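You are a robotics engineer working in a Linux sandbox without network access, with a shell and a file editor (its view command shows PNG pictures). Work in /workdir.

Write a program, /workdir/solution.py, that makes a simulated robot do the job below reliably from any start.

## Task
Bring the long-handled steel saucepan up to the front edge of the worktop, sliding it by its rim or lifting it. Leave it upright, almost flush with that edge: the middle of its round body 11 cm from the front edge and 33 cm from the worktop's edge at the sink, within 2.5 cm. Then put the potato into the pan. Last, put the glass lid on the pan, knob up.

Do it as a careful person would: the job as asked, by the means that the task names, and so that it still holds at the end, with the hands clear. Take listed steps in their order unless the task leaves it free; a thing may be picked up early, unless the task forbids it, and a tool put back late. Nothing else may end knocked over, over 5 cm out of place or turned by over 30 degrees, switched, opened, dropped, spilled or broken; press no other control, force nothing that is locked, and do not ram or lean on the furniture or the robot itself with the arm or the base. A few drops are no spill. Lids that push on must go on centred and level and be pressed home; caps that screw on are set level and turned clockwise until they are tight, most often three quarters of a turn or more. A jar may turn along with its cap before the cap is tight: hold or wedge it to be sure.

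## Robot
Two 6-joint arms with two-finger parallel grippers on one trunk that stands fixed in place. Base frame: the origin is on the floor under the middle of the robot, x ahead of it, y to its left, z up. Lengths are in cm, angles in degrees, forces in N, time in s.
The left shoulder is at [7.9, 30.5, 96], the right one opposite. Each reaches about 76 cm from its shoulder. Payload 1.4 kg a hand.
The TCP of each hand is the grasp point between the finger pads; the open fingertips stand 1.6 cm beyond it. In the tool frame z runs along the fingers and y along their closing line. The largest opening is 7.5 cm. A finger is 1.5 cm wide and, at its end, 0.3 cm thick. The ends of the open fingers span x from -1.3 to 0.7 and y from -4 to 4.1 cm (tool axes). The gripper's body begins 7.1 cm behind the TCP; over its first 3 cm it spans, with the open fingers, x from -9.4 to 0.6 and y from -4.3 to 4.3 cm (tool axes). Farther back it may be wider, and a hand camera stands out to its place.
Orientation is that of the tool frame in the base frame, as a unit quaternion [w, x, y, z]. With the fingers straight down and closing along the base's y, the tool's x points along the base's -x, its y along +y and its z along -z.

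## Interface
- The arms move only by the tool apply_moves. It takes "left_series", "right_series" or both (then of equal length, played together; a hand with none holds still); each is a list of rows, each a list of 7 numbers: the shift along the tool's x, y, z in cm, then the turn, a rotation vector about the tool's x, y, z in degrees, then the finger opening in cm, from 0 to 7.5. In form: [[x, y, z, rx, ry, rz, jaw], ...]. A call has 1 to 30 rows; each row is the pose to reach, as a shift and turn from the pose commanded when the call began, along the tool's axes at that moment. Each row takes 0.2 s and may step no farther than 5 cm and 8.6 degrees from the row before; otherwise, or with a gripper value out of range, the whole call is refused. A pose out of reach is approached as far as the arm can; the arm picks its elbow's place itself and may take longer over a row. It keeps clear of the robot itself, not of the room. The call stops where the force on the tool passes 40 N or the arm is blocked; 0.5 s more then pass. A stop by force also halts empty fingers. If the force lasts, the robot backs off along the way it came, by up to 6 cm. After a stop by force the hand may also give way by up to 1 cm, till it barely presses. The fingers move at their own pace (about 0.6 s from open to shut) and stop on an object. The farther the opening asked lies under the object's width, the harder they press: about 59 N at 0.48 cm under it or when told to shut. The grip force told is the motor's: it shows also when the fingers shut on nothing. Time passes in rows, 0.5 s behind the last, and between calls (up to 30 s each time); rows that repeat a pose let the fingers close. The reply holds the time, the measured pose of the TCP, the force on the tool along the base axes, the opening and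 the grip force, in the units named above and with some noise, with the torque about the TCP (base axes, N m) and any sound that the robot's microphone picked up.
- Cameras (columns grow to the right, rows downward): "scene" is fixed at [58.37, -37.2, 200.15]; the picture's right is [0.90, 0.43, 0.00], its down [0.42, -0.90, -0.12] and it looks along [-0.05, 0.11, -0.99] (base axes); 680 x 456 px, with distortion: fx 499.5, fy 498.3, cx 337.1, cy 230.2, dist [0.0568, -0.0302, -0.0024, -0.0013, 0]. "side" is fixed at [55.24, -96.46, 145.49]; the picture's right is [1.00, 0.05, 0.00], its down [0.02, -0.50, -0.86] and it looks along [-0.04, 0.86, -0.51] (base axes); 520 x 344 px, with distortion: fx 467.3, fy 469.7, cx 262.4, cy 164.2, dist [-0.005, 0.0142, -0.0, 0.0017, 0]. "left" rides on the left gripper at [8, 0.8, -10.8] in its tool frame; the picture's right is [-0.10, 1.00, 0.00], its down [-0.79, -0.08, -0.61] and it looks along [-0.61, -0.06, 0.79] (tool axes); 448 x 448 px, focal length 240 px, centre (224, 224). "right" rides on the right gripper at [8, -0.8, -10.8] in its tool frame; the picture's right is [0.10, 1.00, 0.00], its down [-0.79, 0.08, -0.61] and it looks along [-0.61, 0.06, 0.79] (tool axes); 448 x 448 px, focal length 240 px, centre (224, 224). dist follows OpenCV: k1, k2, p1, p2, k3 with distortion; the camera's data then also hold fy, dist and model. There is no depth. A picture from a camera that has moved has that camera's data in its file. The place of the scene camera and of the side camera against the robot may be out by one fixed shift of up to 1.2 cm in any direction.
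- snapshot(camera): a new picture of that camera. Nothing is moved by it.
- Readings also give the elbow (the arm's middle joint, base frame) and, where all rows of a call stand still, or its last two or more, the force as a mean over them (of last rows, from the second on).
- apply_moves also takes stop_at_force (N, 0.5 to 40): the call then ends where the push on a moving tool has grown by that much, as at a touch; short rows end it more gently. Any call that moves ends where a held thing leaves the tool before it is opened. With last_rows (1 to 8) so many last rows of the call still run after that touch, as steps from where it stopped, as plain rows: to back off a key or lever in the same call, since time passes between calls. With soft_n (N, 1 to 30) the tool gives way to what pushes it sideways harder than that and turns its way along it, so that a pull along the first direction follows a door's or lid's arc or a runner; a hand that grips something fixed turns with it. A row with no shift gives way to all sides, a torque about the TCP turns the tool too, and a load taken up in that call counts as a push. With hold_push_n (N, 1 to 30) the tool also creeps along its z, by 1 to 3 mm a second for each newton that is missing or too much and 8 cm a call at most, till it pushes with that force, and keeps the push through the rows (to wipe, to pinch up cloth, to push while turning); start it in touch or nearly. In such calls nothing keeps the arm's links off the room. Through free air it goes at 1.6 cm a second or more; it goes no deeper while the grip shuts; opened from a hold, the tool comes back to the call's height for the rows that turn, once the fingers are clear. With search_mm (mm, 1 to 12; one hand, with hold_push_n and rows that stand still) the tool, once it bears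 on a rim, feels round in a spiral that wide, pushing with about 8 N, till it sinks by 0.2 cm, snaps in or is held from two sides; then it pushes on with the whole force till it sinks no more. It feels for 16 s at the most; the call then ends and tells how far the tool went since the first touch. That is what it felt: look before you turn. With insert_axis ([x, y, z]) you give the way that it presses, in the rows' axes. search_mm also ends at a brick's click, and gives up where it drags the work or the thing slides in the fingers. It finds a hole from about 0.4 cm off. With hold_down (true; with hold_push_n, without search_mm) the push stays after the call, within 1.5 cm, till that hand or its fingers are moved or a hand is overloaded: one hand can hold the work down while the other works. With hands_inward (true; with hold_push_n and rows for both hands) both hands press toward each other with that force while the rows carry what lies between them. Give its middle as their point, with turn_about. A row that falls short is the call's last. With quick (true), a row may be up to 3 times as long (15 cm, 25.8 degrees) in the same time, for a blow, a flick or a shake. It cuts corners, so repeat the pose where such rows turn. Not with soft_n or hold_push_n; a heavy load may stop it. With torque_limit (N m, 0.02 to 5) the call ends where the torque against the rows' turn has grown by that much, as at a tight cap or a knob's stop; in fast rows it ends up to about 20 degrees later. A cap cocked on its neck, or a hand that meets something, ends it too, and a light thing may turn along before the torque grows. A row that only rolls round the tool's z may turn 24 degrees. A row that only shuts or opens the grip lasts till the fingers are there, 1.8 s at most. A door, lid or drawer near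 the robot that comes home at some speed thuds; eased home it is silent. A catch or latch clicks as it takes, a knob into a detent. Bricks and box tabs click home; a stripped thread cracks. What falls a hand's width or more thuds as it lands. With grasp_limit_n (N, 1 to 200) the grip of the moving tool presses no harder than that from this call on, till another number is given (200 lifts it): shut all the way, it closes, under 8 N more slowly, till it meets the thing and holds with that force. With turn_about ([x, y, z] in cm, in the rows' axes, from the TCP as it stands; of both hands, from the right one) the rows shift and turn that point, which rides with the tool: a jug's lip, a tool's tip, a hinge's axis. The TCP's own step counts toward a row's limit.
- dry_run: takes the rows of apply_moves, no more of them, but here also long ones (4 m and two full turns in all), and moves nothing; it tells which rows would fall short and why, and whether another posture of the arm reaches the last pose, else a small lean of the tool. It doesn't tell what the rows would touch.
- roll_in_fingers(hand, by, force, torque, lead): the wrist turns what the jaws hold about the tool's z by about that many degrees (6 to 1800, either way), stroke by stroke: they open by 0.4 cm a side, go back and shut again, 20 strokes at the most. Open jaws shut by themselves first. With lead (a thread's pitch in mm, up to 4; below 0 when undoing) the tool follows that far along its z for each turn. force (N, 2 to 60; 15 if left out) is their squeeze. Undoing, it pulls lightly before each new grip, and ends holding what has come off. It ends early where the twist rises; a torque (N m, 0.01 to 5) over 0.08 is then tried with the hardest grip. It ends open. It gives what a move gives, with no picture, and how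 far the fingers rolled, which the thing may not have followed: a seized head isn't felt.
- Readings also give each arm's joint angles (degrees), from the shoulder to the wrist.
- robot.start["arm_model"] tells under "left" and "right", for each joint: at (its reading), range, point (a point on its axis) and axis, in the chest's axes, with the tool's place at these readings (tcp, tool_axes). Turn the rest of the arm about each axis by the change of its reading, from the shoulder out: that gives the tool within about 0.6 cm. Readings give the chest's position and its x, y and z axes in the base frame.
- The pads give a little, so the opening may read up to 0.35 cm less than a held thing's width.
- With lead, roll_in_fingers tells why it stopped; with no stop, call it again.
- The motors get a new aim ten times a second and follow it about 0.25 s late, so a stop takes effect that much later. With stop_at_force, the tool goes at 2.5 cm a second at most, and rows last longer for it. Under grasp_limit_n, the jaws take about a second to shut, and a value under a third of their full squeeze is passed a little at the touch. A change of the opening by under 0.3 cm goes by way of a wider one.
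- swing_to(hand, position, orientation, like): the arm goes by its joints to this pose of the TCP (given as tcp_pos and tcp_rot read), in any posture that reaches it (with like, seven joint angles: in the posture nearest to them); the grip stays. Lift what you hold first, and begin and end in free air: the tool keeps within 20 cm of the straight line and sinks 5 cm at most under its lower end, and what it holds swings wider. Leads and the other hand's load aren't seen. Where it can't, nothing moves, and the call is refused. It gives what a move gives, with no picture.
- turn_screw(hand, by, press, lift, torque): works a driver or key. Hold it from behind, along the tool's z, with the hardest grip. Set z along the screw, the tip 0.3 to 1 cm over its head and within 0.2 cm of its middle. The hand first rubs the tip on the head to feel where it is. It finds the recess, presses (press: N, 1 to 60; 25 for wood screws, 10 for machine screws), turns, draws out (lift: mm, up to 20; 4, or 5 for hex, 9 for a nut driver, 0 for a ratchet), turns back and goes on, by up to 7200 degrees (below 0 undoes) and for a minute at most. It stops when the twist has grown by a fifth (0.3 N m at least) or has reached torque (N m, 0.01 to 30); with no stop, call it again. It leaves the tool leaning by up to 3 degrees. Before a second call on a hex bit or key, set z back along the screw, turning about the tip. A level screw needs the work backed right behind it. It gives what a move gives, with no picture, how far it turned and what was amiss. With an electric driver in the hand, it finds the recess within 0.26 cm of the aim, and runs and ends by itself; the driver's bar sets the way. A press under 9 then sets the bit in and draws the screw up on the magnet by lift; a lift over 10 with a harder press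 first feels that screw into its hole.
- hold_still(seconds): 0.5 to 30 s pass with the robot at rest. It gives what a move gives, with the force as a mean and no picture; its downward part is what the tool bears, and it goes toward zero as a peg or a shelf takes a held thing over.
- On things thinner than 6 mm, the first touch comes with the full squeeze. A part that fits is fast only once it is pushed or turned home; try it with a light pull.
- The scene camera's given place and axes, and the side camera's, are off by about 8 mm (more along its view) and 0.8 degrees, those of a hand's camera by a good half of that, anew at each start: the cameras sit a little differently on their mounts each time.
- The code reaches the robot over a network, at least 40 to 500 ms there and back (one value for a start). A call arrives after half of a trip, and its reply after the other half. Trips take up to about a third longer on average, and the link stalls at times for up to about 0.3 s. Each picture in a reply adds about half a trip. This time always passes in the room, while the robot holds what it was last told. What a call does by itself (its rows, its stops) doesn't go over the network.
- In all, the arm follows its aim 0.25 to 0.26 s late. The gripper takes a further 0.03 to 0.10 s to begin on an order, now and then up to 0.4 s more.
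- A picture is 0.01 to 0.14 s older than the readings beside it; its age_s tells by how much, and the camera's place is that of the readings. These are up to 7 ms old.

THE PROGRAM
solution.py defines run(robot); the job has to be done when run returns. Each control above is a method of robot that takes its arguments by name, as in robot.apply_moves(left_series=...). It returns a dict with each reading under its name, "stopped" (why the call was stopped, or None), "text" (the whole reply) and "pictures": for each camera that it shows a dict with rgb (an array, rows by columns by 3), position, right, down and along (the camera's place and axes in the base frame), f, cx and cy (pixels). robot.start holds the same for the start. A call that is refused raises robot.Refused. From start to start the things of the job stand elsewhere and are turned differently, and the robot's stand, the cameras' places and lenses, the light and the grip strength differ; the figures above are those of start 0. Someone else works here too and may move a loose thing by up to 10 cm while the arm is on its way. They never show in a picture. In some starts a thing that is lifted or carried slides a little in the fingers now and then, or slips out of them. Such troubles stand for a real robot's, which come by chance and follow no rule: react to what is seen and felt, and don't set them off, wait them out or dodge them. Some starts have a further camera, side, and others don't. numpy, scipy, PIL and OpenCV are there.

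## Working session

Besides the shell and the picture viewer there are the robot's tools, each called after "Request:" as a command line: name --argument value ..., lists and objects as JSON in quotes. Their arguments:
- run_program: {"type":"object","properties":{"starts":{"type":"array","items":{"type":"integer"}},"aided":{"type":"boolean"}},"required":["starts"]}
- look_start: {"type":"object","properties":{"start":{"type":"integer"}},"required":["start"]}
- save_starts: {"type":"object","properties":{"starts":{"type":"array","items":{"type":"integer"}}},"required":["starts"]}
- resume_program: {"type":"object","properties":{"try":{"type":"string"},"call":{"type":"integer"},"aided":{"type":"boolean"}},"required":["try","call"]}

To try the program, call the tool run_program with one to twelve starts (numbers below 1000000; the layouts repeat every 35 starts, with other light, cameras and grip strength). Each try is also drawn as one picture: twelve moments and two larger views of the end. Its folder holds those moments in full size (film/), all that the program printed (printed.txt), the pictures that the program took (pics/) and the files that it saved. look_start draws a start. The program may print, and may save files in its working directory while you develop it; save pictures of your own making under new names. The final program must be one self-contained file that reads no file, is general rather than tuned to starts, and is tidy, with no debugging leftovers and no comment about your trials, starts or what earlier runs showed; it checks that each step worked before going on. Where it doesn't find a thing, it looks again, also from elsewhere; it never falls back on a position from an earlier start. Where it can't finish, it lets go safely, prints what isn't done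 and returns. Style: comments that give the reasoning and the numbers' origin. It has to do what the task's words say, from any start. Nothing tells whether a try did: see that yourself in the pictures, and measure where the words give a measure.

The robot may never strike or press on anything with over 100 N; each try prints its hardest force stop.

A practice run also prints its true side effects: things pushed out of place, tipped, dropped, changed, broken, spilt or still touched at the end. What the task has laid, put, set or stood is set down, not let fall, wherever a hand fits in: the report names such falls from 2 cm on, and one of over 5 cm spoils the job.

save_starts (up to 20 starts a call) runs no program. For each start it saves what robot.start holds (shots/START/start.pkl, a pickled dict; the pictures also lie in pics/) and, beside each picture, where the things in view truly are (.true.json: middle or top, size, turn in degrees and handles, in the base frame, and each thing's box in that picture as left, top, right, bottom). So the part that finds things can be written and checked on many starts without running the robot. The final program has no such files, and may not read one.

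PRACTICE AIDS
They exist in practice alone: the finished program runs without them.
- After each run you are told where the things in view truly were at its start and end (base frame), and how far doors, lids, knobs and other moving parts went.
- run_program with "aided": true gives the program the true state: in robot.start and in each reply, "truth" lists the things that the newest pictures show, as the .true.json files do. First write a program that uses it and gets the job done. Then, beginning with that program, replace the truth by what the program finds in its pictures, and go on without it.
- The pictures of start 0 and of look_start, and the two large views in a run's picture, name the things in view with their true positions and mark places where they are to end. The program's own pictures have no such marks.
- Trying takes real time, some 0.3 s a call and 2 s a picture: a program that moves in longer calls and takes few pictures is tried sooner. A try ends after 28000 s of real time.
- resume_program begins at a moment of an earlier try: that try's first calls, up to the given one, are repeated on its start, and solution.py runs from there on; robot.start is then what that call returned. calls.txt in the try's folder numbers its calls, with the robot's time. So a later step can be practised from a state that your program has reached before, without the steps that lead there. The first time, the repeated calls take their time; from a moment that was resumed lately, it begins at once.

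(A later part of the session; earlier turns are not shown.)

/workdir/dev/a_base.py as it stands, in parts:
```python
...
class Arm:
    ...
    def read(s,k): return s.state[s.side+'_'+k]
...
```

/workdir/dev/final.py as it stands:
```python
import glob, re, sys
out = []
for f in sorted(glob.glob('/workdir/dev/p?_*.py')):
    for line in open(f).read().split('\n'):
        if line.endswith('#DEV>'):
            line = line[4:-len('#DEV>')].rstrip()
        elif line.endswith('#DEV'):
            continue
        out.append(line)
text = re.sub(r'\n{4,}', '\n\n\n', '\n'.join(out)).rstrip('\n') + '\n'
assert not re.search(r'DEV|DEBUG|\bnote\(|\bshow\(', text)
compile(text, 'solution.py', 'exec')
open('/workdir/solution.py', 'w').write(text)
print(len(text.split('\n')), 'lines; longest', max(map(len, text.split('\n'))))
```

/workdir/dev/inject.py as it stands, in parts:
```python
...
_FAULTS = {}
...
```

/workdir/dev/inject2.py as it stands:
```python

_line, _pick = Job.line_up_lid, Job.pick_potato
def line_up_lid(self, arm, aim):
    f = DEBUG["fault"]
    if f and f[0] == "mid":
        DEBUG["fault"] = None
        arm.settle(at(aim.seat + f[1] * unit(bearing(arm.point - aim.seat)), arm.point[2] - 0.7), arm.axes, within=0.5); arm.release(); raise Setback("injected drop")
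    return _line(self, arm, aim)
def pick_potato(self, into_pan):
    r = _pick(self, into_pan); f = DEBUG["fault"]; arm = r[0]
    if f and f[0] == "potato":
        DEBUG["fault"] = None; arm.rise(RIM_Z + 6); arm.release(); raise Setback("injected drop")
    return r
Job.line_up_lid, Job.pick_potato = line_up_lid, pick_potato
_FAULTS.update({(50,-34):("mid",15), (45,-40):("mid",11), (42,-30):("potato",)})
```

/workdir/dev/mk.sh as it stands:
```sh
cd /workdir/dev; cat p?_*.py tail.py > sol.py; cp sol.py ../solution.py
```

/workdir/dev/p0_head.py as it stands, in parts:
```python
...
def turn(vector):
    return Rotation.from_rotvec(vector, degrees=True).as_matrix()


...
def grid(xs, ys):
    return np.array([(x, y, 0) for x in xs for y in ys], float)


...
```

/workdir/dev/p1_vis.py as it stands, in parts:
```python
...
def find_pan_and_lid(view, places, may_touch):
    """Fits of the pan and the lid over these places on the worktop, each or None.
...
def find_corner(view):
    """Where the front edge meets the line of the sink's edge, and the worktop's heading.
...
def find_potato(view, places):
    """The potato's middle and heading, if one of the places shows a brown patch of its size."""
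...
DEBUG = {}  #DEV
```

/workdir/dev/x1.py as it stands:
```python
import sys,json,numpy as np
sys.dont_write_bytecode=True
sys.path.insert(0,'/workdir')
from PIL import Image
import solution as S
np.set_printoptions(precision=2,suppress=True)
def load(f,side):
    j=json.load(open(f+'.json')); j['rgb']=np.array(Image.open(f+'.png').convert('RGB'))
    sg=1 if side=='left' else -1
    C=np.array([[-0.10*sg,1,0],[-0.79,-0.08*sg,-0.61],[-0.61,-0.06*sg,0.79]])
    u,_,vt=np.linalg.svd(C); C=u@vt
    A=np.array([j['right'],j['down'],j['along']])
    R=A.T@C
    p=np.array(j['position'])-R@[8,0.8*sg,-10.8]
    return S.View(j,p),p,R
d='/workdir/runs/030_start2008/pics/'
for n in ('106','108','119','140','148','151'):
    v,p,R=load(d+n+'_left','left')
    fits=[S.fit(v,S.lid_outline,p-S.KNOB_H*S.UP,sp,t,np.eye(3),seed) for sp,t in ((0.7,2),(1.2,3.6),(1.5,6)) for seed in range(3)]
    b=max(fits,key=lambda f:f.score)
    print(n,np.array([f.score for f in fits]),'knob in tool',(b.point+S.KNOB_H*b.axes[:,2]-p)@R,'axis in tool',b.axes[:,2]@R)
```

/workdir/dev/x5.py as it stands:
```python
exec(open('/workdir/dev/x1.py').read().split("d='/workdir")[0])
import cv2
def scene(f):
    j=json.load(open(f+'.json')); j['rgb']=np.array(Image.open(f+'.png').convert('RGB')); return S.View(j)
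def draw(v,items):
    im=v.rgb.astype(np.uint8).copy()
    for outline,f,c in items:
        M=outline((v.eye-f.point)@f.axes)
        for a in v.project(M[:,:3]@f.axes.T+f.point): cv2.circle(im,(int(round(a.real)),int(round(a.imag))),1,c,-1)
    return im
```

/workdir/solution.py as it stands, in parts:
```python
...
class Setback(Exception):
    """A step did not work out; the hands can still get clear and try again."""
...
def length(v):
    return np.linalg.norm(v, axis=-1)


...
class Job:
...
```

View /workdir/runs/033_start2033/film.png

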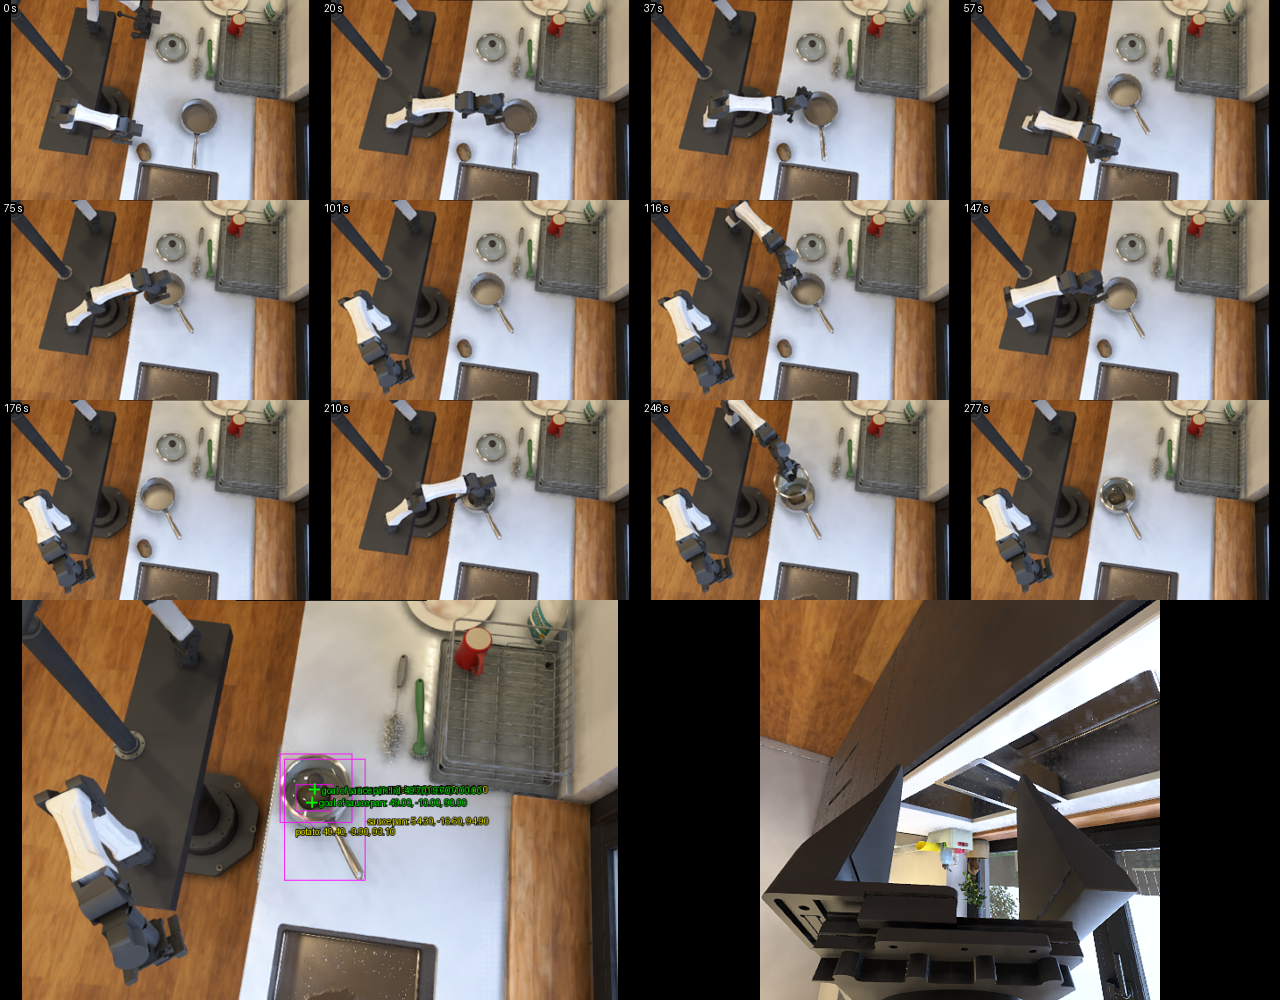

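```bash
cd /workdir; cat > dev/x8.py <<'E'
exec(open('/workdir/dev/x5.py').read())
import glob,pickle
G=pickle.load(open('/workdir/dev/goals.pkl','rb'))
for d in sys.argv[1:]:
    fs=sorted(f for f in glob.glob(f'/workdir/runs/{d}/pics/*.png') if '/000_' not in f)
    print(d); cr=None; line=[]
    for f in fs:
        n=f.split('/')[-1][:-4]
        if 'scene' not in n: line.append(n); continue
        if line: print('     ',' '.join(line)); line=[]
        v=scene(f[:-4]); cr=cr or S.find_corner(v); c,h=cr
        places=c+S.grid(np.arange(2,52,0.8),np.arange(0,80,0.8))@S.turn(S.UP*h).T
        goal=c+np.array([11,33,0])@S.turn(S.UP*h).T
        pan,lid=S.find_pan_and_lid(v,places,True); pot=S.find_potato(v,places+2.65*S.UP)
        print(' ',n,'pan-goal',pan and ((pan.point-goal)[:2],round(float(pan.score),2)),'lid-goal',lid and (lid.point-goal,round(float(lid.score),2)),'pot',pot and (pot[0]-goal)[:2])
    if line: print('     ',' '.join(line))
E
python3 dev/x8.py 033_start2033 033_start303
```

```text
033_start2033
  009_scene pan-goal (array([22.56, -8.75]), 0.41) lid-goal (array([ 5.18, 31.53,  0.  ]), 0.47) pot [ -2.2 -29.1]
      013_right 017_right
  032_scene pan-goal (array([ 0.08, -0.16]), 0.43) lid-goal (array([ 5.12, 31.54,  0.  ]), 0.48) pot [ -2.2 -29.1]
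      036_right 040_right 044_right 055_right
  070_scene pan-goal (array([5.56, 3.53]), 0.42) lid-goal (array([ 5.18, 31.53,  0.  ]), 0.48) pot [ -2.15 -27.21]
      074_left 078_left
  091_scene pan-goal (array([2. , 0.6]), 0.43) lid-goal (array([ 5.18, 31.53,  0.  ]), 0.47) pot [ -2.15 -27.2 ]
      095_right 100_right
  113_scene pan-goal (array([0.88, 0.12]), 0.44) lid-goal (array([ 5.17, 31.53,  0.  ]), 0.47) pot [ -2.16 -27.18]
      116_right 122_right 125_right 133_right
  143_scene pan-goal (array([0.84, 0.13]), 0.45) lid-goal (array([ 5.13, 31.58,  0.  ]), 0.48) pot [ 0.42 -0.13]
      146_left 149_left 152_left 162_left 164_left 166_left 178_left
  181_scene pan-goal (array([1.36, 0.14]), 0.3) lid-goal (array([0.99, 0.12, 8.65]), 0.43) pot [ 0.41 -0.11]
033_start303
  006_scene pan-goal (array([25.6 , -5.61]), 0.36) lid-goal (array([ 5.23, 26.77,  0.  ]), 0.38) pot [ -5.3  -27.02]
      010_right 015_right
  029_scene pan-goal (array([-0.78,  0.47]), 0.41) lid-goal (array([ 5.23, 26.77,  0.  ]), 0.38) pot [ -5.29 -27.02]
      033_right 036_right 041_right 052_right
  067_scene pan-goal (array([ 1.37, -7.63]), 0.41) lid-goal (array([ 5.23, 26.77,  0.  ]), 0.38) pot [ -4.01 -27.48]
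      071_right 076_right
  089_scene pan-goal (array([ 0.57, -1.2 ]), 0.44) lid-goal (array([ 5.23, 26.77,  0.  ]), 0.38) pot [ -4.01 -27.48]
      094_right 098_right 101_right 111_right
  121_scene pan-goal (array([ 0.82, -1.18]), 0.43) lid-goal (array([ 5.23, 26.77,  0.  ]), 0.38) pot [ 0.82 -1.21]
      126_right 129_right 131_right 142_right 145_right 157_right
  160_scene pan-goal (array([ 0.61, -1.36]), 0.38) lid-goal (array([ 0.85, -1.15,  8.65]), 0.33) pot None
```

```bash
cd /workdir/dev; cp ../solution.py bak3/solution_run033.py; cat inject.py; grep -h "^#" ../runs/029_start{421,429,428,461}/notes.txt | grep -n "^#[0-9] scene" | cut -c1-150; for s in 420 423 425 430; do grep -h -m1 "^#" ../runs/02[12]_start$s/notes.txt | cut -c1-150; done
```

```text
# ---- fault injection (development only); the fault is chosen by the layout's lid position
_FAULTS = {}
_aim, _seat, _survey = Job.aim_lid, Job.check_seat, Job.survey
def survey(self):
    _survey(self)
    if "fault" not in DEBUG:
        T = [e for e in _LOG if "T" in e][0]["T"]["potato"]["centre"]
        DEBUG["fault"] = _FAULTS.get((round(T[0]), round(T[1]))); note("FAULT", DEBUG["fault"])
def aim_lid(self, arm, aim, close=False):
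    aim = _aim(self, arm, aim, close); f = DEBUG["fault"]
    if f and f[0] == "off" and close and aim:
        DEBUG["fault"] = None
        arm.settle(aim.seat + f[1] + 1.8 * UP, aim.axes); arm.settle(aim.seat + f[1] + 1.0 * UP, aim.axes); arm.release(); self.check_seat(arm, aim); raise Setback("injected fault passed the check")
    if f and f[0] == "drop":
        DEBUG["fault"] = None; arm.release(); raise Setback("injected drop")
    return aim
def check_seat(self, arm, aim):
    _seat(self, arm, aim); f = DEBUG["fault"]
    if f and f[0] == "goal":
        DEBUG["fault"] = None; self.corner = (self.corner[0] + f[1], self.corner[1])
Job.aim_lid, Job.check_seat, Job.survey = aim_lid, check_seat, survey
1:#7 scene t 11.10 pan [ 65.5 -15.9  94.9] y-90 t0 pot [ 49.9 -34.   92.6] y178 t0 lid [50.  13.  92.9] y-90 t0
27:#7 scene t 10.50 pan [ 66.9 -13.   94.9] y-90 t0 pot [ 42.3 -29.9  92.6] y87 t0 lid [49.7 27.9 92.9] y-90 t0
50:#7 scene t 11.60 pan [72.8 -6.3 94.9] y-90 t0 pot [ 52.9 -21.7  92.6] y175 t0 lid [55.  28.  92.9] y-90 t0
84:#7 scene t 10.50 pan [ 70.1 -17.5  94.9] y-90 t0 pot [ 45.1 -39.8  92.6] y168 t0 lid [50.   8.  92.9] y-90 t0
#7 scene t 10.30 pan [ 72.  -25.8  94.9] y-90 t0 pot [ 45.2 -45.6  92.6] y-173 t0 lid [50.   3.  92.9] y-90 t0
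#7 scene t 10.90 pan [ 71.5 -18.3  94.9] y-90 t0 pot [ 47.  -38.9  92.6] y122 t0 lid [53.7 21.6 92.9] y-86 t0
#7 scene t 11.00 pan [ 68.1 -10.2  94.9] y-90 t0 pot [ 40.5 -27.1  92.6] y-18 t0 lid [48.3 28.2 92.9] y-100 t0
#5 scene t 7.50 pan [ 66.7 -17.2  94.9] y-90 t0 pot [ 46.2 -41.8  92.6] y-70 t0 lid [45.   8.  92.9] y-90 t0
```

```bash
cd /workdir/dev; cat > inject3.py <<'E'

_sight = Job.sight
def sight(self, view, name, *a, **k):
    f = DEBUG["fault"]
    if f and f[0] == "blind" and name == f[1]:
        arm = min(self.arms, key=lambda arm: length(arm.point - view.pivot))
        if DEBUG.setdefault("blind", arm.side) == arm.side: raise Setback("injected: blind " + arm.side)
    return _sight(self, view, name, *a, **k)
Job.sight = sight
_FAULTS.update({(53,-22):("mid",13), (45,-46):("blind","lid"), (47,-39):("blind","lid"), (46,-42):("off",np.array([1.5,0.5,0]))})
E
sh mk.sh; cat inject.py inject2.py inject3.py >> ../solution.py
```

```text
(no output)
```

Request:
run_program --starts '[421,461,428,420,423,430]' --aided true

```text
start 421: the program ran to its end; ended at 245 s after 136 calls; force stops 0; side effects: bottle brush was pushed out of place; picture: runs/034_start421/film.png
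truly, at the start (base frame, cm): saucepan middle [65.5, -24.2, 94.9], turned -90.0 degrees; long worktop top [47.0, 32.0, 90.0], turned -90.0 degrees; potato middle [49.9, -34.0, 92.6], turned 178.0 degrees; saucepan lid middle [50.0, 13.0, 92.9], turned -90.0 degrees; dishwasher start button middle [35.4, -33.5, 79.1], slid to -0.0 (shut 0.0, open 0.2); cutlery drawer middle [53.2, 50.5, 72.7], slid to 0.0 (shut 0.0, open 46.0); dishwasher program dial middle [34.5, -5.7, 79.7], turned to 0.0 degrees (shut 0.0, open 240.0); bottle brush middle [63.5, 20.0, 93.2], turned -92.0 degrees
truly, at the end (base frame, cm): saucepan middle [51.6, -13.0, 94.9], turned -27.0 degrees; long worktop top [47.0, 32.0, 90.0], turned -90.0 degrees; potato middle [44.6, -9.2, 93.1], turned -149.0 degrees; saucepan lid middle [44.2, -9.4, 101.5], turned -118.0 degrees
truly, parts that move: dishwasher start button slides from 0 (shut) to 2 (open) mm: -0 at the start, -0 to -0 on the way, -0 at the end; cutlery drawer slides from 0 (shut) to 460 (open) mm: 0 at the start, 0 to 0 on the way, 0 at the end; dishwasher program dial turns from 0 (shut) to 240 (open) degrees: 0 at the start, 0 to 0 on the way, 0 at the end
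Looking again: injected drop
Looking again: the lid slipped out of the fingers
Looking again: the lid has been moved
Done: the pan stands at the front edge, with the potato in it and the lid on.

start 461: the program ran to its end; ended at 181 s after 113 calls; force stops 0; side effects: none; picture: runs/034_start461/film.png
truly, at the start (base frame, cm): saucepan middle [70.1, -25.8, 94.9], turned -90.0 degrees; long worktop top [47.0, 27.0, 90.0], turned -90.0 degrees; potato middle [45.1, -39.8, 92.6], turned 168.0 degrees; saucepan lid middle [50.0, 8.0, 92.9], turned -90.0 degrees; dishwasher start button middle [35.4, -38.6, 79.1], slid to -0.0 (shut 0.0, open 0.2); dishwasher program dial middle [34.5, -10.8, 79.7], turned to 0.0 degrees (shut 0.0, open 240.0); cutlery drawer middle [53.2, 45.5, 72.7], slid to 0.0 (shut 0.0, open 46.0); bottle brush middle [63.5, 15.0, 93.2], turned -92.0 degrees
truly, at the end (base frame, cm): saucepan middle [50.7, -20.5, 94.9], turned -45.0 degrees; long worktop top [47.0, 27.0, 90.0], turned -90.0 degrees; potato middle [44.7, -14.4, 93.1], turned -156.0 degrees; saucepan lid middle [44.8, -14.7, 101.5], turned -107.0 degrees
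truly, parts that move: dishwasher start button slides from 0 (shut) to 2 (open) mm: -0 at the start, -0 to -0 on the way, -0 at the end; dishwasher program dial turns from 0 (shut) to 240 (open) degrees: 0 at the start, 0 to 0 on the way, 0 at the end; cutlery drawer slides from 0 (shut) to 460 (open) mm: 0 at the start, 0 to 0 on the way, 0 at the end
Looking again: injected drop
Done: the pan stands at the front edge, with the potato in it and the lid on.

start 428: the program ran to its end; ended at 200 s after 113 calls; force stops 0; side effects: none; picture: runs/034_start428/film.png
truly, at the start (base frame, cm): saucepan middle [72.8, -14.6, 94.9], turned -90.0 degrees; long worktop top [52.0, 47.0, 90.0], turned -90.0 degrees; potato middle [52.9, -21.7, 92.6], turned 175.0 degrees; saucepan lid middle [55.0, 28.0, 92.9], turned -90.0 degrees; dishwasher program dial middle [39.5, 9.3, 79.7], turned to 0.0 degrees (shut 0.0, open 240.0); bottle brush middle [68.5, 35.0, 93.2], turned -92.0 degrees
truly, at the end (base frame, cm): saucepan middle [54.4, -0.7, 94.9], turned -43.0 degrees; long worktop top [52.0, 47.0, 90.0], turned -90.0 degrees; potato middle [49.0, 5.9, 93.1], turned -132.0 degrees; saucepan lid middle [48.5, 5.0, 101.5], turned -103.0 degrees
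truly, parts that move: dishwasher program dial turns from 0 (shut) to 240 (open) degrees: 0 at the start, 0 to 0 on the way, 0 at the end; dishwasher start button slides from 0 (shut) to 2 (open) mm: -0 at the start, -0 to -0 on the way, -0 at the end
Looking again: injected drop
Done: the pan stands at the front edge, with the potato in it and the lid on.

start 420: the program ran to its end; ended at 784 s after 507 calls; force stops 0; side effects: none; picture: runs/034_start420/film.png
truly, at the start (base frame, cm): saucepan middle [72.0, -34.1, 94.9], turned -90.0 degrees; long worktop top [47.0, 22.0, 90.0], turned -90.0 degrees; potato middle [45.2, -45.6, 92.6], turned -173.0 degrees; saucepan lid middle [50.0, 3.0, 92.9], turned -90.0 degrees; dishwasher start button middle [35.4, -43.5, 79.1], slid to -0.0 (shut 0.0, open 0.2); dishwasher program dial middle [34.5, -15.7, 79.7], turned to 0.0 degrees (shut 0.0, open 240.0); cutlery drawer middle [53.2, 40.5, 72.7], slid to 0.0 (shut 0.0, open 46.0); bottle brush middle [63.5, 10.0, 93.2], turned -92.0 degrees
truly, at the end (base frame, cm): saucepan middle [49.8, -25.0, 94.9], turned -44.0 degrees; long worktop top [47.0, 22.0, 90.0], turned -90.0 degrees; potato middle [44.0, -19.6, 93.1], turned -179.0 degrees; saucepan lid middle [50.0, 3.0, 92.9], turned -90.0 degrees
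truly, parts that move: dishwasher start button slides from 0 (shut) to 2 (open) mm: -0 at the start, -0 to -0 on the way, -0 at the end; dishwasher program dial turns from 0 (shut) to 240 (open) degrees: 0 at the start, 0 to 0 on the way, 0 at the end; cutlery drawer slides from 0 (shut) to 460 (open) mm: 0 at the start, 0 to 0 on the way, 0 at the end; dishwasher power button slides from 0 (shut) to 2 (open) mm: -0 at the start, -0 to -0 on the way, -0 at the end
Looking again: injected: blind right
Looking again: the potato has been moved
Looking again: the potato can't be found
Looking again: the fingers missed the potato
Looking again: the fingers missed the potato
Looking again: the fingers missed the potato
Looking again: the potato has been moved
Not done: the pan is not at the front edge; the potato is not in the pan; the lid is not on the pan

start 423: the program ran to its end; ended at 683 s after 372 calls; force stops 0; side effects: none; picture: runs/034_start423/film.png
truly, at the start (base frame, cm): saucepan middle [71.5, -26.6, 94.9], turned -90.0 degrees; long worktop top [52.0, 32.0, 90.0], turned -90.0 degrees; potato middle [47.0, -38.9, 92.6], turned 122.0 degrees; saucepan lid middle [53.7, 21.6, 92.9], turned -86.0 degrees; dishwasher start button middle [40.4, -33.5, 79.1], slid to -0.0 (shut 0.0, open 0.2); dishwasher program dial middle [39.5, -5.7, 79.7], turned to 0.0 degrees (shut 0.0, open 240.0); dishwasher power button middle [40.4, 0.0, 79.1], slid to -0.0 (shut 0.0, open 0.2); cutlery drawer middle [58.2, 50.5, 72.7], slid to 0.0 (shut 0.0, open 46.0); bottle brush middle [68.5, 20.0, 93.2], turned -92.0 degrees
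truly, at the end (base frame, cm): saucepan middle [53.5, -17.7, 94.9], turned -59.0 degrees; long worktop top [52.0, 32.0, 90.0], turned -90.0 degrees; potato middle [48.9, -10.5, 93.1], turned -151.0 degrees; saucepan lid middle [53.7, 21.6, 92.9], turned -86.0 degrees
truly, parts that move: dishwasher start button slides from 0 (shut) to 2 (open) mm: -0 at the start, -0 to -0 on the way, -0 at the end; dishwasher program dial turns from 0 (shut) to 240 (open) degrees: 0 at the start, 0 to 0 on the way, 0 at the end; dishwasher power button slides from 0 (shut) to 2 (open) mm: -0 at the start, -0 to -0 on the way, -0 at the end; cutlery drawer slides from 0 (shut) to 460 (open) mm: 0 at the start, 0 to 0 on the way, 0 at the end
Looking again: the pan has been moved
Looking again: injected: blind left
Looking again: injected: blind left
Looking again: injected: blind left
Looking again: injected: blind left
Looking again: injected: blind left
Looking again: injected: blind left
Looking again: injected: blind left
Looking again: injected: blind left
Looking again: injected: blind left
Looking again: injected: blind left
Looking again: injected: blind left
Not done: the lid is not on the pan

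start 430: the program ran to its end; ended at 234 s after 138 calls; force stops 0; side effects: none; picture: runs/034_start430/film.png
truly, at the start (base frame, cm): saucepan middle [66.7, -25.5, 94.9], turned -90.0 degrees; long worktop top [42.0, 27.0, 90.0], turned -90.0 degrees; potato middle [46.2, -41.8, 92.6], turned -70.0 degrees; saucepan lid middle [45.0, 8.0, 92.9], turned -90.0 degrees; dishwasher start button middle [30.4, -38.6, 79.1], slid to -0.0 (shut 0.0, open 0.2); bottle brush middle [58.5, 15.0, 93.2], turned -92.0 degrees; cutlery drawer middle [48.2, 45.5, 72.7], slid to 0.0 (shut 0.0, open 46.0); dish brush middle [65.5, 12.0, 92.0], turned -86.0 degrees; dishwasher program dial middle [29.5, -10.8, 79.7], turned to 0.0 degrees (shut 0.0, open 240.0)
truly, at the end (base frame, cm): saucepan middle [45.8, -20.3, 94.9], turned -46.0 degrees; long worktop top [42.0, 27.0, 90.0], turned -90.0 degrees; potato middle [39.0, -14.7, 93.1], turned 27.0 degrees; saucepan lid middle [39.9, -14.2, 101.6], turned -109.0 degrees
truly, parts that move: dishwasher start button slides from 0 (shut) to 2 (open) mm: -0 at the start, -0 to -0 on the way, -0 at the end; cutlery drawer slides from 0 (shut) to 460 (open) mm: 0 at the start, 0 to 0 on the way, 0 at the end; dishwasher program dial turns from 0 (shut) to 240 (open) degrees: 0 at the start, 0 to 0 on the way, 0 at the end
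Looking again: the lid does not lie level in the rim
Done: the pan stands at the front edge, with the potato in it and the lid on.
```

```bash
cd /workdir/dev; python3 final.py; cd ../runs; grep -n -E "scene|scores|view|SURVEY|propped|on pan" 034_start420/notes.txt | cut -c1-210 | head -60
```

```text
1260 lines; longest 104
7:#7 scene t 10.40 pan [ 72.  -25.8  94.9] y-90 t0 pot [ 45.2 -45.6  92.6] y-173 t0 lid [50.   3.  92.9] y-90 t0
8:  scores [0.4 0.2] [0.45]
9:  view (([ 71.61, -26.38,  99.4 ]), (0.4)) (([49.7 ,  2.53, 90.  ]), (0.45)) (([ 44.82, -46.13,  92.65]), (3.528664205266376))
10:SURVEY [ 43.86 -20.39  90.  ] [ 71.61 -26.38  99.4 ] -91 [ 44.82 -46.13  92.65] 3.53 [49.7   2.53 90.  ] pan off [27.75 -5.98  9.4 ]
35:#25 scene t 46.90 pan [ 43.43 -19.83  94.9 ] y-44 t0 pot [ 45.2 -45.6  92.6] y-173 t0 lid [50.   3.  92.9] y-90 t0
36:  scores [0.46] [0.46]
37:  view (([ 43.05, -20.18,  99.4 ]), (0.46)) (([49.7 ,  2.53, 90.  ]), (0.46)) (([ 44.79, -46.14,  92.65]), (3.0949440541764766))
38:SURVEY [ 43.86 -20.39  90.  ] [ 43.05 -20.18  99.4 ] -46 [ 44.79 -46.14  92.65] 3.09 [49.7   2.53 90.  ] pan off [-0.81  0.21  9.4 ]
74:#51 scene t 85.40 pan [ 43.43 -19.83  94.9 ] y-44 t0 pot [ 43.7 -19.7  93.1] y-161 t0 lid [50.   3.  92.9] y-90 t0
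75:  scores [0.48 0.2 ] [0.46 0.27]
76:  view (([ 43.05, -20.19,  99.4 ]), (0.48)) (([49.7 ,  2.53, 90.  ]), (0.46)) (([ 43.25, -20.2 ,  92.65]), (10.276173816972491))
77:SURVEY [ 43.86 -20.39  90.  ] [ 43.05 -20.19  99.4 ] -46 [ 43.25 -20.2   92.65] 10.28 [49.7   2.53 90.  ] pan off [-0.81  0.21  9.4 ]
86:#58 scene t 100.00 pan [ 43.43 -19.83  94.9 ] y-44 t0 pot [ 43.7 -19.7  93.1] y-161 t0 lid [50.   3.  92.9] y-90 t0
87:#59 scene t 100.00 pan [ 43.43 -19.83  94.9 ] y-44 t0 pot [ 43.7 -19.7  93.1] y-161 t0 lid [50.   3.  92.9] y-90 t0
92:  scores [] [0.45 0.45 0.45 0.45]
93:  view None (([49.91,  2.08, 90.45]), (0.45)) None
98:  scores [0.21] [0.44 0.44 0.43 0.43]
99:  view None (([49.8 ,  2.54, 90.33]), (0.44)) None
104:  scores [0.22] []
105:  view (([ 48.66, -56.4 , 101.26]), (0.22)) None None
109:  scores [0.55 0.52 0.21] []
110:  view (([ 44.27, -20.02,  99.18]), (0.55)) None (([ 43.78, -19.36,  92.65]), (4.676567265858905))
111:SURVEY [ 43.86 -20.39  90.  ] [ 48.43 -56.54  99.4 ] -146 [ 43.56 -19.5   92.65] 4.68 [49.69  1.94 90.  ] pan off [  4.58 -36.14   9.4 ]
144:#99 scene t 156.30 pan [ 43.53 -19.73  94.9 ] y-44 t0 pot [ 43.5 -19.2  93.1] y-162 t8 lid [50.   3.  92.9] y-90 t0
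145:#100 scene t 156.30 pan [ 43.53 -19.73  94.9 ] y-44 t0 pot [ 43.5 -19.2  93.1] y-162 t8 lid [50.   3.  92.9] y-90 t0
150:  scores [0.23] [0.47 0.46 0.46 0.45]
151:  view None (([49.97,  2.08, 90.52]), (0.47)) None
155:  scores [0.21] [0.45 0.45 0.45 0.44]
156:  view None (([50.  ,  2.86, 90.32]), (0.45)) None
161:  scores [0.22] []
162:  view (([ 49.04, -56.39, 100.97]), (0.22)) None None
166:  scores [0.57 0.21] []
167:  view (([ 44.43, -19.99,  99.19]), (0.57)) None (([ 44.1 , -18.98,  92.65]), (-11.245119347429872))
168:SURVEY [ 43.86 -20.39  90.  ] [ 49.66 -56.28  99.4 ] -132 [ 44.72 -18.87  92.65] -11.25 [50.59  2.19 90.  ] pan off [  5.81 -35.89   9.4 ]
201:#140 scene t 214.70 pan [ 43.53 -19.73  94.9 ] y-44 t0 pot [ 43.7 -19.3  93.1] y-164 t0 lid [50.   3.  92.9] y-90 t0
202:#141 scene t 214.70 pan [ 43.53 -19.73  94.9 ] y-44 t0 pot [ 43.7 -19.3  93.1] y-164 t0 lid [50.   3.  92.9] y-90 t0
206:  scores [] [0.47 0.46 0.45 0.45]
207:  view None (([49.88,  2.08, 90.23]), (0.47)) None
211:  scores [0.21] [0.43 0.43 0.42 0.42]
212:  view None (([49.83,  2.8 , 90.21]), (0.43)) None
217:  scores [0.22] []
218:  view (([ 48.44, -56.41, 100.8 ]), (0.22)) None None
222:  scores [0.57 0.55 0.21] []
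223:  view (([ 44.25, -19.85,  99.15]), (0.57)) None (([ 43.75, -19.04,  92.65]), (2.827505180508173))
224:SURVEY [ 43.86 -20.39  90.  ] [ 50.3 -56.1  99.4] -144 [ 45.61 -18.72  92.65] 2.83 [51.74  2.39 90.  ] pan off [  6.44 -35.7    9.4 ]
256:#180 scene t 270.70 pan [ 43.73 -19.33  94.9 ] y-44 t0 pot [ 43.6 -18.8  93.1] y-165 t8 lid [50.   3.  92.9] y-90 t0
257:#181 scene t 270.70 pan [ 43.73 -19.33  94.9 ] y-44 t0 pot [ 43.6 -18.8  93.1] y-165 t8 lid [50.   3.  92.9] y-90 t0
261:  scores [] [0.46 0.46 0.46 0.44]
262:  view None (([49.99,  2.09, 90.61]), (0.46)) None
266:  scores [0.2] [0.43 0.43 0.42 0.42]
267:  view None (([49.76,  2.78, 90.16]), (0.43)) None
272:  scores [0.21] []
273:  view (([ 47.94, -56.54, 101.37]), (0.21)) None None
277:  scores [0.56 0.2 ] []
278:  view (([ 44.53, -19.61,  99.06]), (0.56)) None (([ 43.98, -18.5 ,  92.65]), (-5.80380916759614))
279:SURVEY [ 43.86 -20.39  90.  ] [ 50.77 -56.06  99.4 ] -138 [ 46.81 -18.02  92.65] -5.80 [52.82  2.57 90.  ] pan off [  6.91 -35.66   9.4 ]
311:#220 scene t 327.40 pan [ 43.73 -19.33  94.9 ] y-44 t0 pot [ 44.2 -18.8  93.1] y-173 t8 lid [50.   3.  92.9] y-90 t0
312:#221 scene t 327.40 pan [ 43.73 -19.33  94.9 ] y-44 t0 pot [ 44.2 -18.8  93.1] y-173 t8 lid [50.   3.  92.9] y-90 t0
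316:  scores [] [0.47 0.46 0.46 0.44]
317:  view None (([49.83,  1.87, 90.28]), (0.47)) None
```

View /workdir/runs/034_start420/film.png

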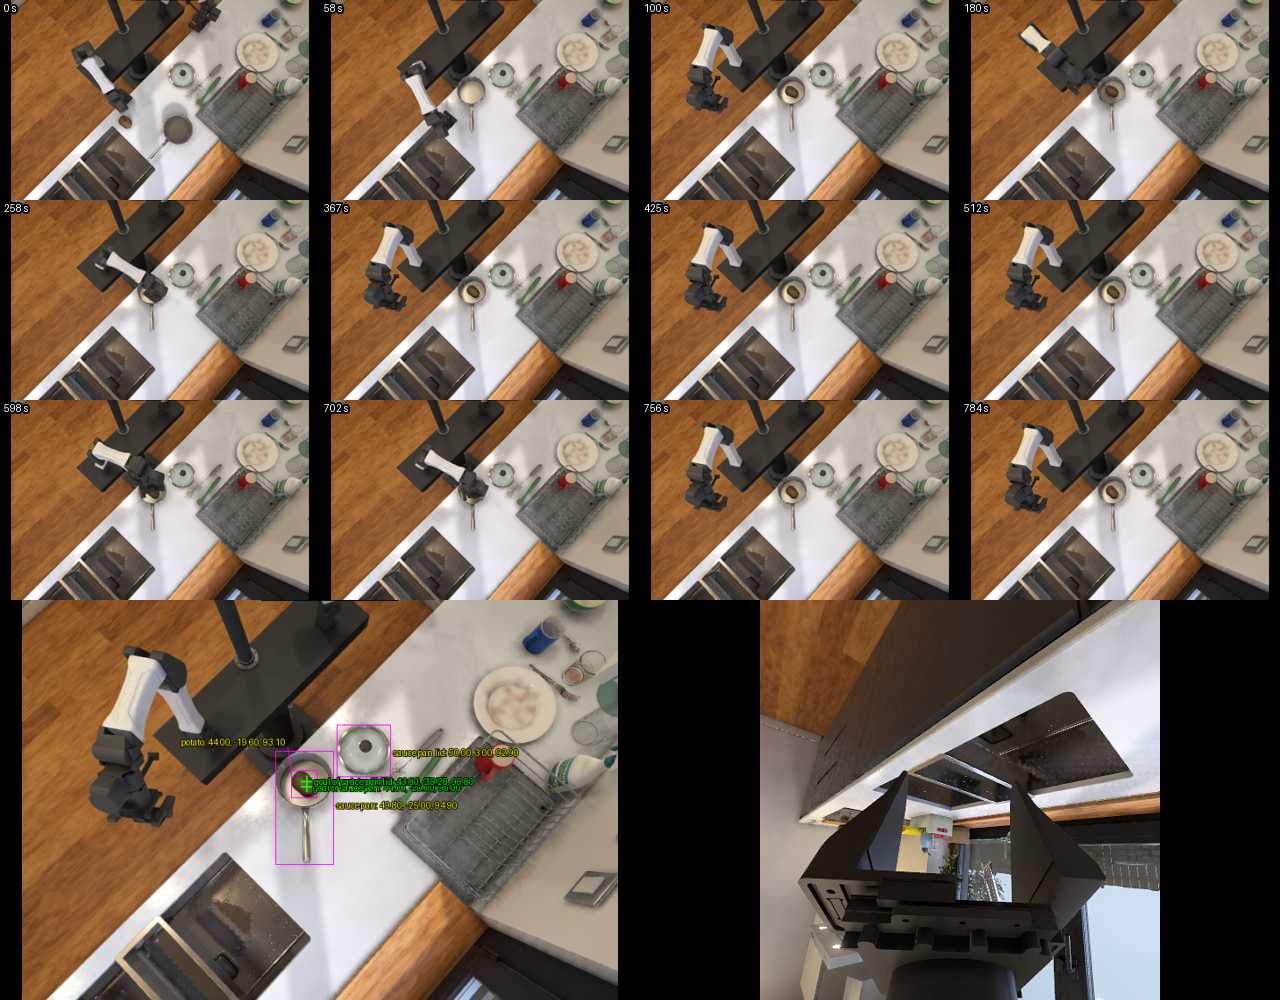

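```bash
cd /workdir; grep -n blind dev/p?_*.py; echo; echo "hand-view pan scores (count, score):"; cat runs/*/notes.txt | awk '/^#/{cam=$2} /^  scores/{ if (cam!="scene") {s=$2; gsub(/[\[\]]/,"",s); if (s!="") printf "%.2f\n", s} }' | sort | uniq -c | awk '{printf "%s:%s ", $2,$1}'; echo; echo; sed -n '/^#6[0-9]/,$p' runs/034_start421/notes.txt | cut -c1-190 | head -90
```

```text
dev/p4_job.py:37:            if DEBUG.get("blind"): continue  #DEV

hand-view pan scores (count, score):
0.00:17 0.20:3 0.21:28 0.22:25 0.23:27 0.24:18 0.25:14 0.26:9 0.27:12 0.28:11 0.29:12 0.30:16 0.31:15 0.32:9 0.33:20 0.34:16 0.35:12 0.36:11 0.37:8 0.38:6 0.39:4 0.40:7 0.41:9 0.42:4 0.43:4 0.44:3 0.45:4 0.46:3 0.47:2 0.48:1 0.50:1 0.51:2 0.52:3 0.54:2 0.55:4 0.56:4 0.57:6 0.58:1 0.59:4 0.60:3 0.61:7 0.62:4 

#60 left t 108.80 pan [44.3  -9.23 94.9 ] y-27 t0 pot [44.6 -9.2 93.1] y-148 t0 lid [50.  13.  92.9] y-90 t0
  fingers [ 0.68 -0.09 -0.03  0.4 ]
  locate lid_outline [50.11 12.85 89.85] [-1.65  0.66 -0.01] [0.54 0.54 0.54 0.54] guess [50.09 12.86 89.86]
    l to [50.17 13.   95.05] err [ 0.19 -0.04  0.26] [-0.37 -0.42 -0.06] lag [-0.02 -0.31 -0.1 ] F [-2.3, 1.5, 0.7] w 7.50  
#62 left t 112.00 pan [44.3  -9.23 94.9 ] y-27 t0 pot [44.6 -9.2 93.1] y-148 t0 lid [50.  13.  92.9] y-90 t0
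  locate lid_outline [50.09 12.82 89.87] [-1.66  0.71 -0.01] [0.56 0.56 0.56 0.56] guess [50.11 12.85 89.85]
    l to [50.15 12.97 95.07] err [ 0.23 -0.05  0.25] [-0.15 -0.51  0.03] lag [-0.25 -0.26 -0.36] F [-2.9, 1.7, 1.1] w 7.50  
    grip 3.98 52.30 [50.39 12.92 95.33]
    l to [50.39 12.92 97.33] err [-0.59  0.2  -1.69] [0.77 2.15 0.  ] lag [ 0.33 -0.46  1.32] F [-3.4, 1.2, -4.4] w 3.98  
    l to [50.39 12.92 97.33] err [-0.52  0.26 -1.02] [0.93 2.49 0.03] lag [ 0.85 -0.72  2.34] F [-0.8, 0.4, -3.4] w 3.98  
    l to [50.39 12.92 97.33] err [-0.11  0.11 -0.68] [0.67 1.29 0.16] lag [ 0.96 -0.83  3.02] F [-1.0, 0.8, -5.7] w 3.98  
    l to [ 50.39  12.92 108.68] err [ 0.55 -0.06  1.28] [-0.63 -2.02  0.05] lag [ 0.41 -0.77  1.74] F [-8.4, 3.6, -9.6] w 3.98  
    l to [ 50.39  12.92 108.68] err [0.23 0.05 0.33] [-0.32 -0.67  0.18] lag [ 0.18 -0.82  1.41] F [0.9, -0.6, 0.8] w 3.98  
    l to [ 48.41   5.18 108.31] err [-0.31 -0.03 -0.52] [ 0.73  0.8  -0.78] lag [ 0.49 -0.79  1.93] F [-7.9, 5.9, -9.2] w 3.98  
    l to [ 48.41   5.18 108.31] err [-0.04 -0.12 -0.17] [ 0.22  0.17 -0.43] lag [ 0.53 -0.67  2.1 ] F [-8.0, 4.9, -9.5] w 3.98  
    open 7.46 [ 49.23   4.68 109.67] 
SETBACK injected drop
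    l to [ 23.22  54.58 109.  ] err [-0.26 -0.22  0.17] [ 0.42 -0.75 -0.05] lag [-0.07 -0.07  0.4 ] F [-3.6, -2.5, -5.2] w 7.46  
#74 scene t 132.10 pan [44.2  -9.23 94.9 ] y-27 t0 pot [44.6 -9.2 93.1] y-149 t0 lid [52.5  6.  92.9] y-111 t0
  scores [0.36] [0.5]
  propped 0.20
  view (([43.57, -8.9 , 99.4 ]), (0.36)) (([51.95,  6.32, 90.  ]), (0.5)) (([43.96, -8.87, 92.65]), (26.151484698059953))
SURVEY [43.35 -9.   90.  ] [43.57 -8.9  99.4 ] -26 [43.96 -8.87 92.65] 26.15 [51.95  6.32 90.  ] pan off [0.22 0.1  9.4 ]
STEP put_lid
    l to [ 46.97   8.85 109.  ] err [0.15 0.51 0.35] [-0.15 -0.02  0.82] lag [-0.15 -0.51 -0.35] F [-6.7, 4.0, -5.8] w 7.46  
    l to [ 46.97   8.85 103.4 ] err [ 0.28 -0.11 -0.58] [0.26 0.84 0.02] lag [-0.42 -0.4   0.23] F [6.6, -3.0, 3.1] w 7.46  
    l to [ 46.97   8.85 103.4 ] err [-0.05 -0.    0.04] [ 0.1  -0.17 -0.21] lag [-0.37 -0.4   0.19] F [5.2, -1.8, 3.2] w 7.46  
#78 left t 141.10 pan [44.2  -9.23 94.9 ] y-27 t0 pot [44.6 -9.2 93.1] y-149 t0 lid [52.5  6.  92.9] y-111 t0
  locate lid_outline [52.4   5.56 89.93] [-1.68  1.13  0.  ] [0.53 0.54 0.54 0.54] guess [52.3  6.1 90. ]
  confirm lid [52.67  5.95 89.95] shift [ 0.71 -0.37  0.  ]
  lid plan left heading -27.27 -45.74 tilt 46.00
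    l to [50.89  6.87 97.65] err [-0.35 -0.18  0.84] [-0.07 -1.29 -0.44] lag [-0.02 -0.22 -0.65] F [-5.4, 1.6, -0.2] w 7.46  
    l to [50.89  6.87 97.65] err [-0.13  0.04 -0.56] [ 0.22  0.44 -0.16] lag [ 0.11 -0.26 -0.09] F [-3.6, 1.7, 0.7] w 7.46  
    l to [50.89  6.87 97.65] err [ 0.12 -0.09  0.08] [-0.23  0.07  0.09] lag [-0.01 -0.17 -0.17] F [-7.1, 3.2, -2.5] w 7.46  
#82 left t 146.60 pan [44.2  -9.23 94.9 ] y-27 t0 pot [44.6 -9.2 93.1] y-149 t0 lid [52.5  6.  92.9] y-111 t0
  locate lid_outline [52.55  5.8  89.94] [-1.69  1.09 -0.  ] [0.6 0.6 0.6 0.6] guess [52.57  5.8  89.95]
    l to [52.64  5.95 95.14] err [-0.26  0.14 -0.05] [0.01 0.42 0.02] lag [ 0.26 -0.3  -0.13] F [-5.7, 2.9, -0.1] w 7.46  
#84 left t 150.00 pan [44.2  -9.23 94.9 ] y-27 t0 pot [44.6 -9.2 93.1] y-149 t0 lid [52.5  6.  92.9] y-111 t0
  locate lid_outline [52.57  5.8  89.96] [-1.75  0.89 -0.  ] [0.58 0.58 0.58 0.58] guess [52.55  5.8  89.94]
    l to [52.65  5.96 95.16] err [ 0.02 -0.04  0.08] [-0.05  0.28  0.13] lag [ 0.24 -0.26 -0.21] F [-8.4, 4.8, -2.6] w 7.46  
#86 left t 152.40 pan [44.2  -9.23 94.9 ] y-27 t0 pot [44.6 -9.2 93.1] y-149 t0 lid [52.5  6.  92.9] y-111 t0
  locate lid_outline [52.56  5.79 89.95] [-1.82  0.89 -0.  ] [0.58 0.57 0.57 0.57] guess [52.57  5.8  89.96]
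    grip 4.00 53.00 [52.88  5.88 95.43]
    l to [52.88  5.88 97.43] err [-0.64  0.35 -1.62] [1.12 2.38 0.15] lag [ 0.67 -0.57  1.22] F [-9.9, 3.7, -4.5] w 4.00  
    l to [52.88  5.88 97.43] err [-0.26  0.22 -0.81] [0.8  1.34 0.04] lag [ 0.93 -0.79  2.03] F [-6.2, 2.2, -5.5] w 4.00  
    l to [52.88  5.88 97.43] err [-0.09  0.   -0.36] [0.56 0.76 0.01] lag [ 1.02 -0.79  2.39] F [0.1, -0.4, -3.1] w 4.00  
    l to [ 54.6    8.91 108.78] err [ 0.9  -0.65  2.79] [-2.37 -5.01  0.33] lag [0. 0. 0.] F [0.7, -0.3, 0.9] w 0.00 stopped in row 7 (left hand): the held thing left the tool; the commanded
SETBACK the lid slipped out of the fingers
    open 3.99 [ 55.51   8.24 111.5 ] 
    l to [ 23.22  54.58 109.  ] err [ 0.13 -0.01 -0.12] [0.09 0.14 0.01] lag [-0.14  0.03  0.19] F [0.5, 0.4, 0.2] w 7.51  
#94 scene t 168.10 pan [44.2  -9.23 94.9 ] y-27 t0 pot [44.6 -9.2 93.1] y-149 t0 lid [54.   6.8 92.9] y-112 t0
  scores [0.4] [0.54]
  propped 0.23
  view (([43.56, -8.83, 99.4 ]), (0.4)) (([53.51,  7.27, 90.  ]), (0.54)) (([43.97, -8.87, 92.65]), (26.113976784164066))
SURVEY [43.35 -9.   90.  ] [43.56 -8.83 99.4 ] -26 [43.97 -8.87 92.65] 26.11 [53.51  7.27 90.  ] pan off [0.21 0.17 9.4 ]
STEP put_lid
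    l to [ 48.45   9.68 109.  ] err [-0.1   0.35  0.29] [-0.05 -0.14  0.67] lag [ 0.1  -0.35 -0.29] F [-8.1, 5.2, -8.3] w 7.51  
    l to [ 48.45   9.68 103.4 ] err [ 0.26 -0.06 -0.63] [ 0.5   0.92 -0.1 ] lag [-0.16 -0.29  0.34] F [3.6, -1.3, 1.2] w 7.51  
    l to [ 48.45   9.68 103.4 ] err [ 0.01 -0.01  0.16] [-0.15 -0.31 -0.11] lag [-0.16 -0.28  0.18] F [7.5, -3.3, 2.5] w 7.51  
#98 left t 176.60 pan [44.2  -9.23 94.9 ] y-27 t0 pot [44.6 -9.2 93.1] y-149 t0 lid [47.1  9.4 92.9] y-113 t0
  locate lid_outline [47.88  8.36 89.41] [0.75 2.35 0.  ] [0.03 0.09 0.22 0.12 0.28 0.28 0.28 0.27] guess [53.86  7.09 90.  ]
  confirm lid [48.46  8.18 89.42] shift [-5.04  0.9   0.  ]
SETBACK the lid has been moved
    l to [ 48.46   9.67 109.  ] err [-0.12  0.09  0.58] [-0.52 -1.15  0.02] lag [-0.04 -0.37 -0.4 ] F [-6.5, 4.0, -6.6] w 7.51  
    l to [ 23.22  54.58 109.  ] err [-0.1 -0.5 -0.4] [-0.75  0.47 -0.49] lag [0.05 0.14 0.  ] F [-2.2, -3.0, -4.6] w 7.51  
#101 scene t 185.60 pan [44.2  -9.23 94.9 ] y-27 t0 pot [44.6 -9.2 93.1] y-149 t0 lid [47.1  9.4 92.9] y-113 t0
  scores [0.39 0.21] [0.55]
  view (([43.53, -8.91, 99.4 ]), (0.39)) (([46.6 ,  9.83, 90.  ]), (0.55)) (([43.96, -8.87, 92.65]), (26.14906036412333))
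SURVEY [43.35 -9.   90.  ] [43.53 -8.91 99.4 ] -26 [43.96 -8.87 92.65] 26.15 [46.6   9.83 90.  ] pan off [0.18 0.09 9.4 ]
STEP put_lid
    r to [ 41.54   6.81 109.  ] err [ 0.38 -0.37  0.3 ] [ 0.02 -0.56 -0.96] lag [-0.38  0.37 -0.3 ] F [-5.8, -8.1, -6.3] w 7.51  
    r to [ 41.54   6.81 103.4 ] err [-0.01 -0.06 -0.82] [-0.87  0.77 -0.03] lag [-0.37  0.42  0.52] F [7.4, 7.7, 4.2] w 7.51  
    r to [ 41.54   6.81 103.4 ] err [-0.04 -0.09 -0.67] [-0.8   0.75  0.49] lag [-0.33  0.51  1.19] F [-3.8, -3.1, -4.0] w 7.51  
    r to [ 41.54   6.81 103.4 ] err [-0.07  0.09  0.11] [ 0.24 -0.22  0.38] lag [-0.26  0.42  1.08] F [6.0, 7.1, 2.3] w 7.51  
#106 right t 196.20 pan [44.2  -9.23 94.9 ] y-27 t0 pot [44.6 -9.2 93.1] y-149 t0 lid [47.1  9.4 92.9] y-113 t0
  locate lid_outline [46.91  9.69 90.44] [2.03 0.92 0.  ] [0.58 0.59 0.59 0.59] guess [46.77  9.74 90.  ]
  confirm lid [47.12  9.23 90.44] shift [ 0.53 -0.6   0.  ]
  lid plan right heading 28.65 28.29 tilt 40.00
    r to [45.37  8.27 98.14] err [-0.22  0.06  1.54] [ 1.32 -1.21  0.12] lag [-0.04  0.36 -0.46] F [-5.9, -4.5, -1.6] w 7.51  
    r to [45.37  8.27 98.14] err [-0.04  0.09 -0.24] [0.02 0.04 0.01] lag [-0.    0.27 -0.22] F [-7.4, -6.8, -3.9] w 7.51  
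#109 right t 201.00 pan [44.2  -9.23 94.9 ] y-27 t0 pot [44.6 -9.2 93.1] y-149 t0 lid [47.1  9.4 92.9] y-113 t0
  locate lid_outline [47.05  9.57 90.37] [2.07 0.85 0.  ] [0.65 0.65 0.65 0.65] guess [47.04  9.41 90.44]
    r to [47.13  9.38 95.57] err [-0.14 -0.18 -0.11] [-0.48  0.37 -0.23] lag [ 0.14  0.45 -0.11] F [-2.4, -1.9, -1.5] w 7.51  
#111 right t 204.80 pan [44.2  -9.23 94.9 ] y-27 t0 pot [44.6 -9.2 93.1] y-149 t0 lid [47.1  9.4 92.9] y-113 t0
  locate lid_outline [47.01  9.62 90.4 ] [2.   0.89 0.  ] [0.57 0.57 0.57 0.57] guess [47.05  9.57 90.37]
    grip 3.98 52.80 [47.2   9.38 95.61]
    r to [47.2   9.38 97.61] err [-0.56 -0.57 -1.59] [-1.87  1.92  0.05] lag [0.49 0.84 1.33] F [-8.8, -7.8, -7.1] w 3.98  
    r to [47.2   9.38 97.61] err [-0.13 -0.12 -0.71] [-0.8   1.07  0.07] lag [0.62 0.96 2.04] F [-2.0, -3.1, -4.4] w 3.98  
    r to [47.2   9.38 97.61] err [ 0.13  0.09 -0.5 ] [-0.23  0.31  0.08] lag [0.49 0.87 2.54] F [-3.1, -2.4, -4.2] w 3.98  
    r to [ 47.49  11.11 109.06] err [0.46 0.27 0.41] [ 0.39 -0.46 -0.03] lag [0.02 0.6  2.13] F [8.6, 9.2, 3.4] w 3.98  
```

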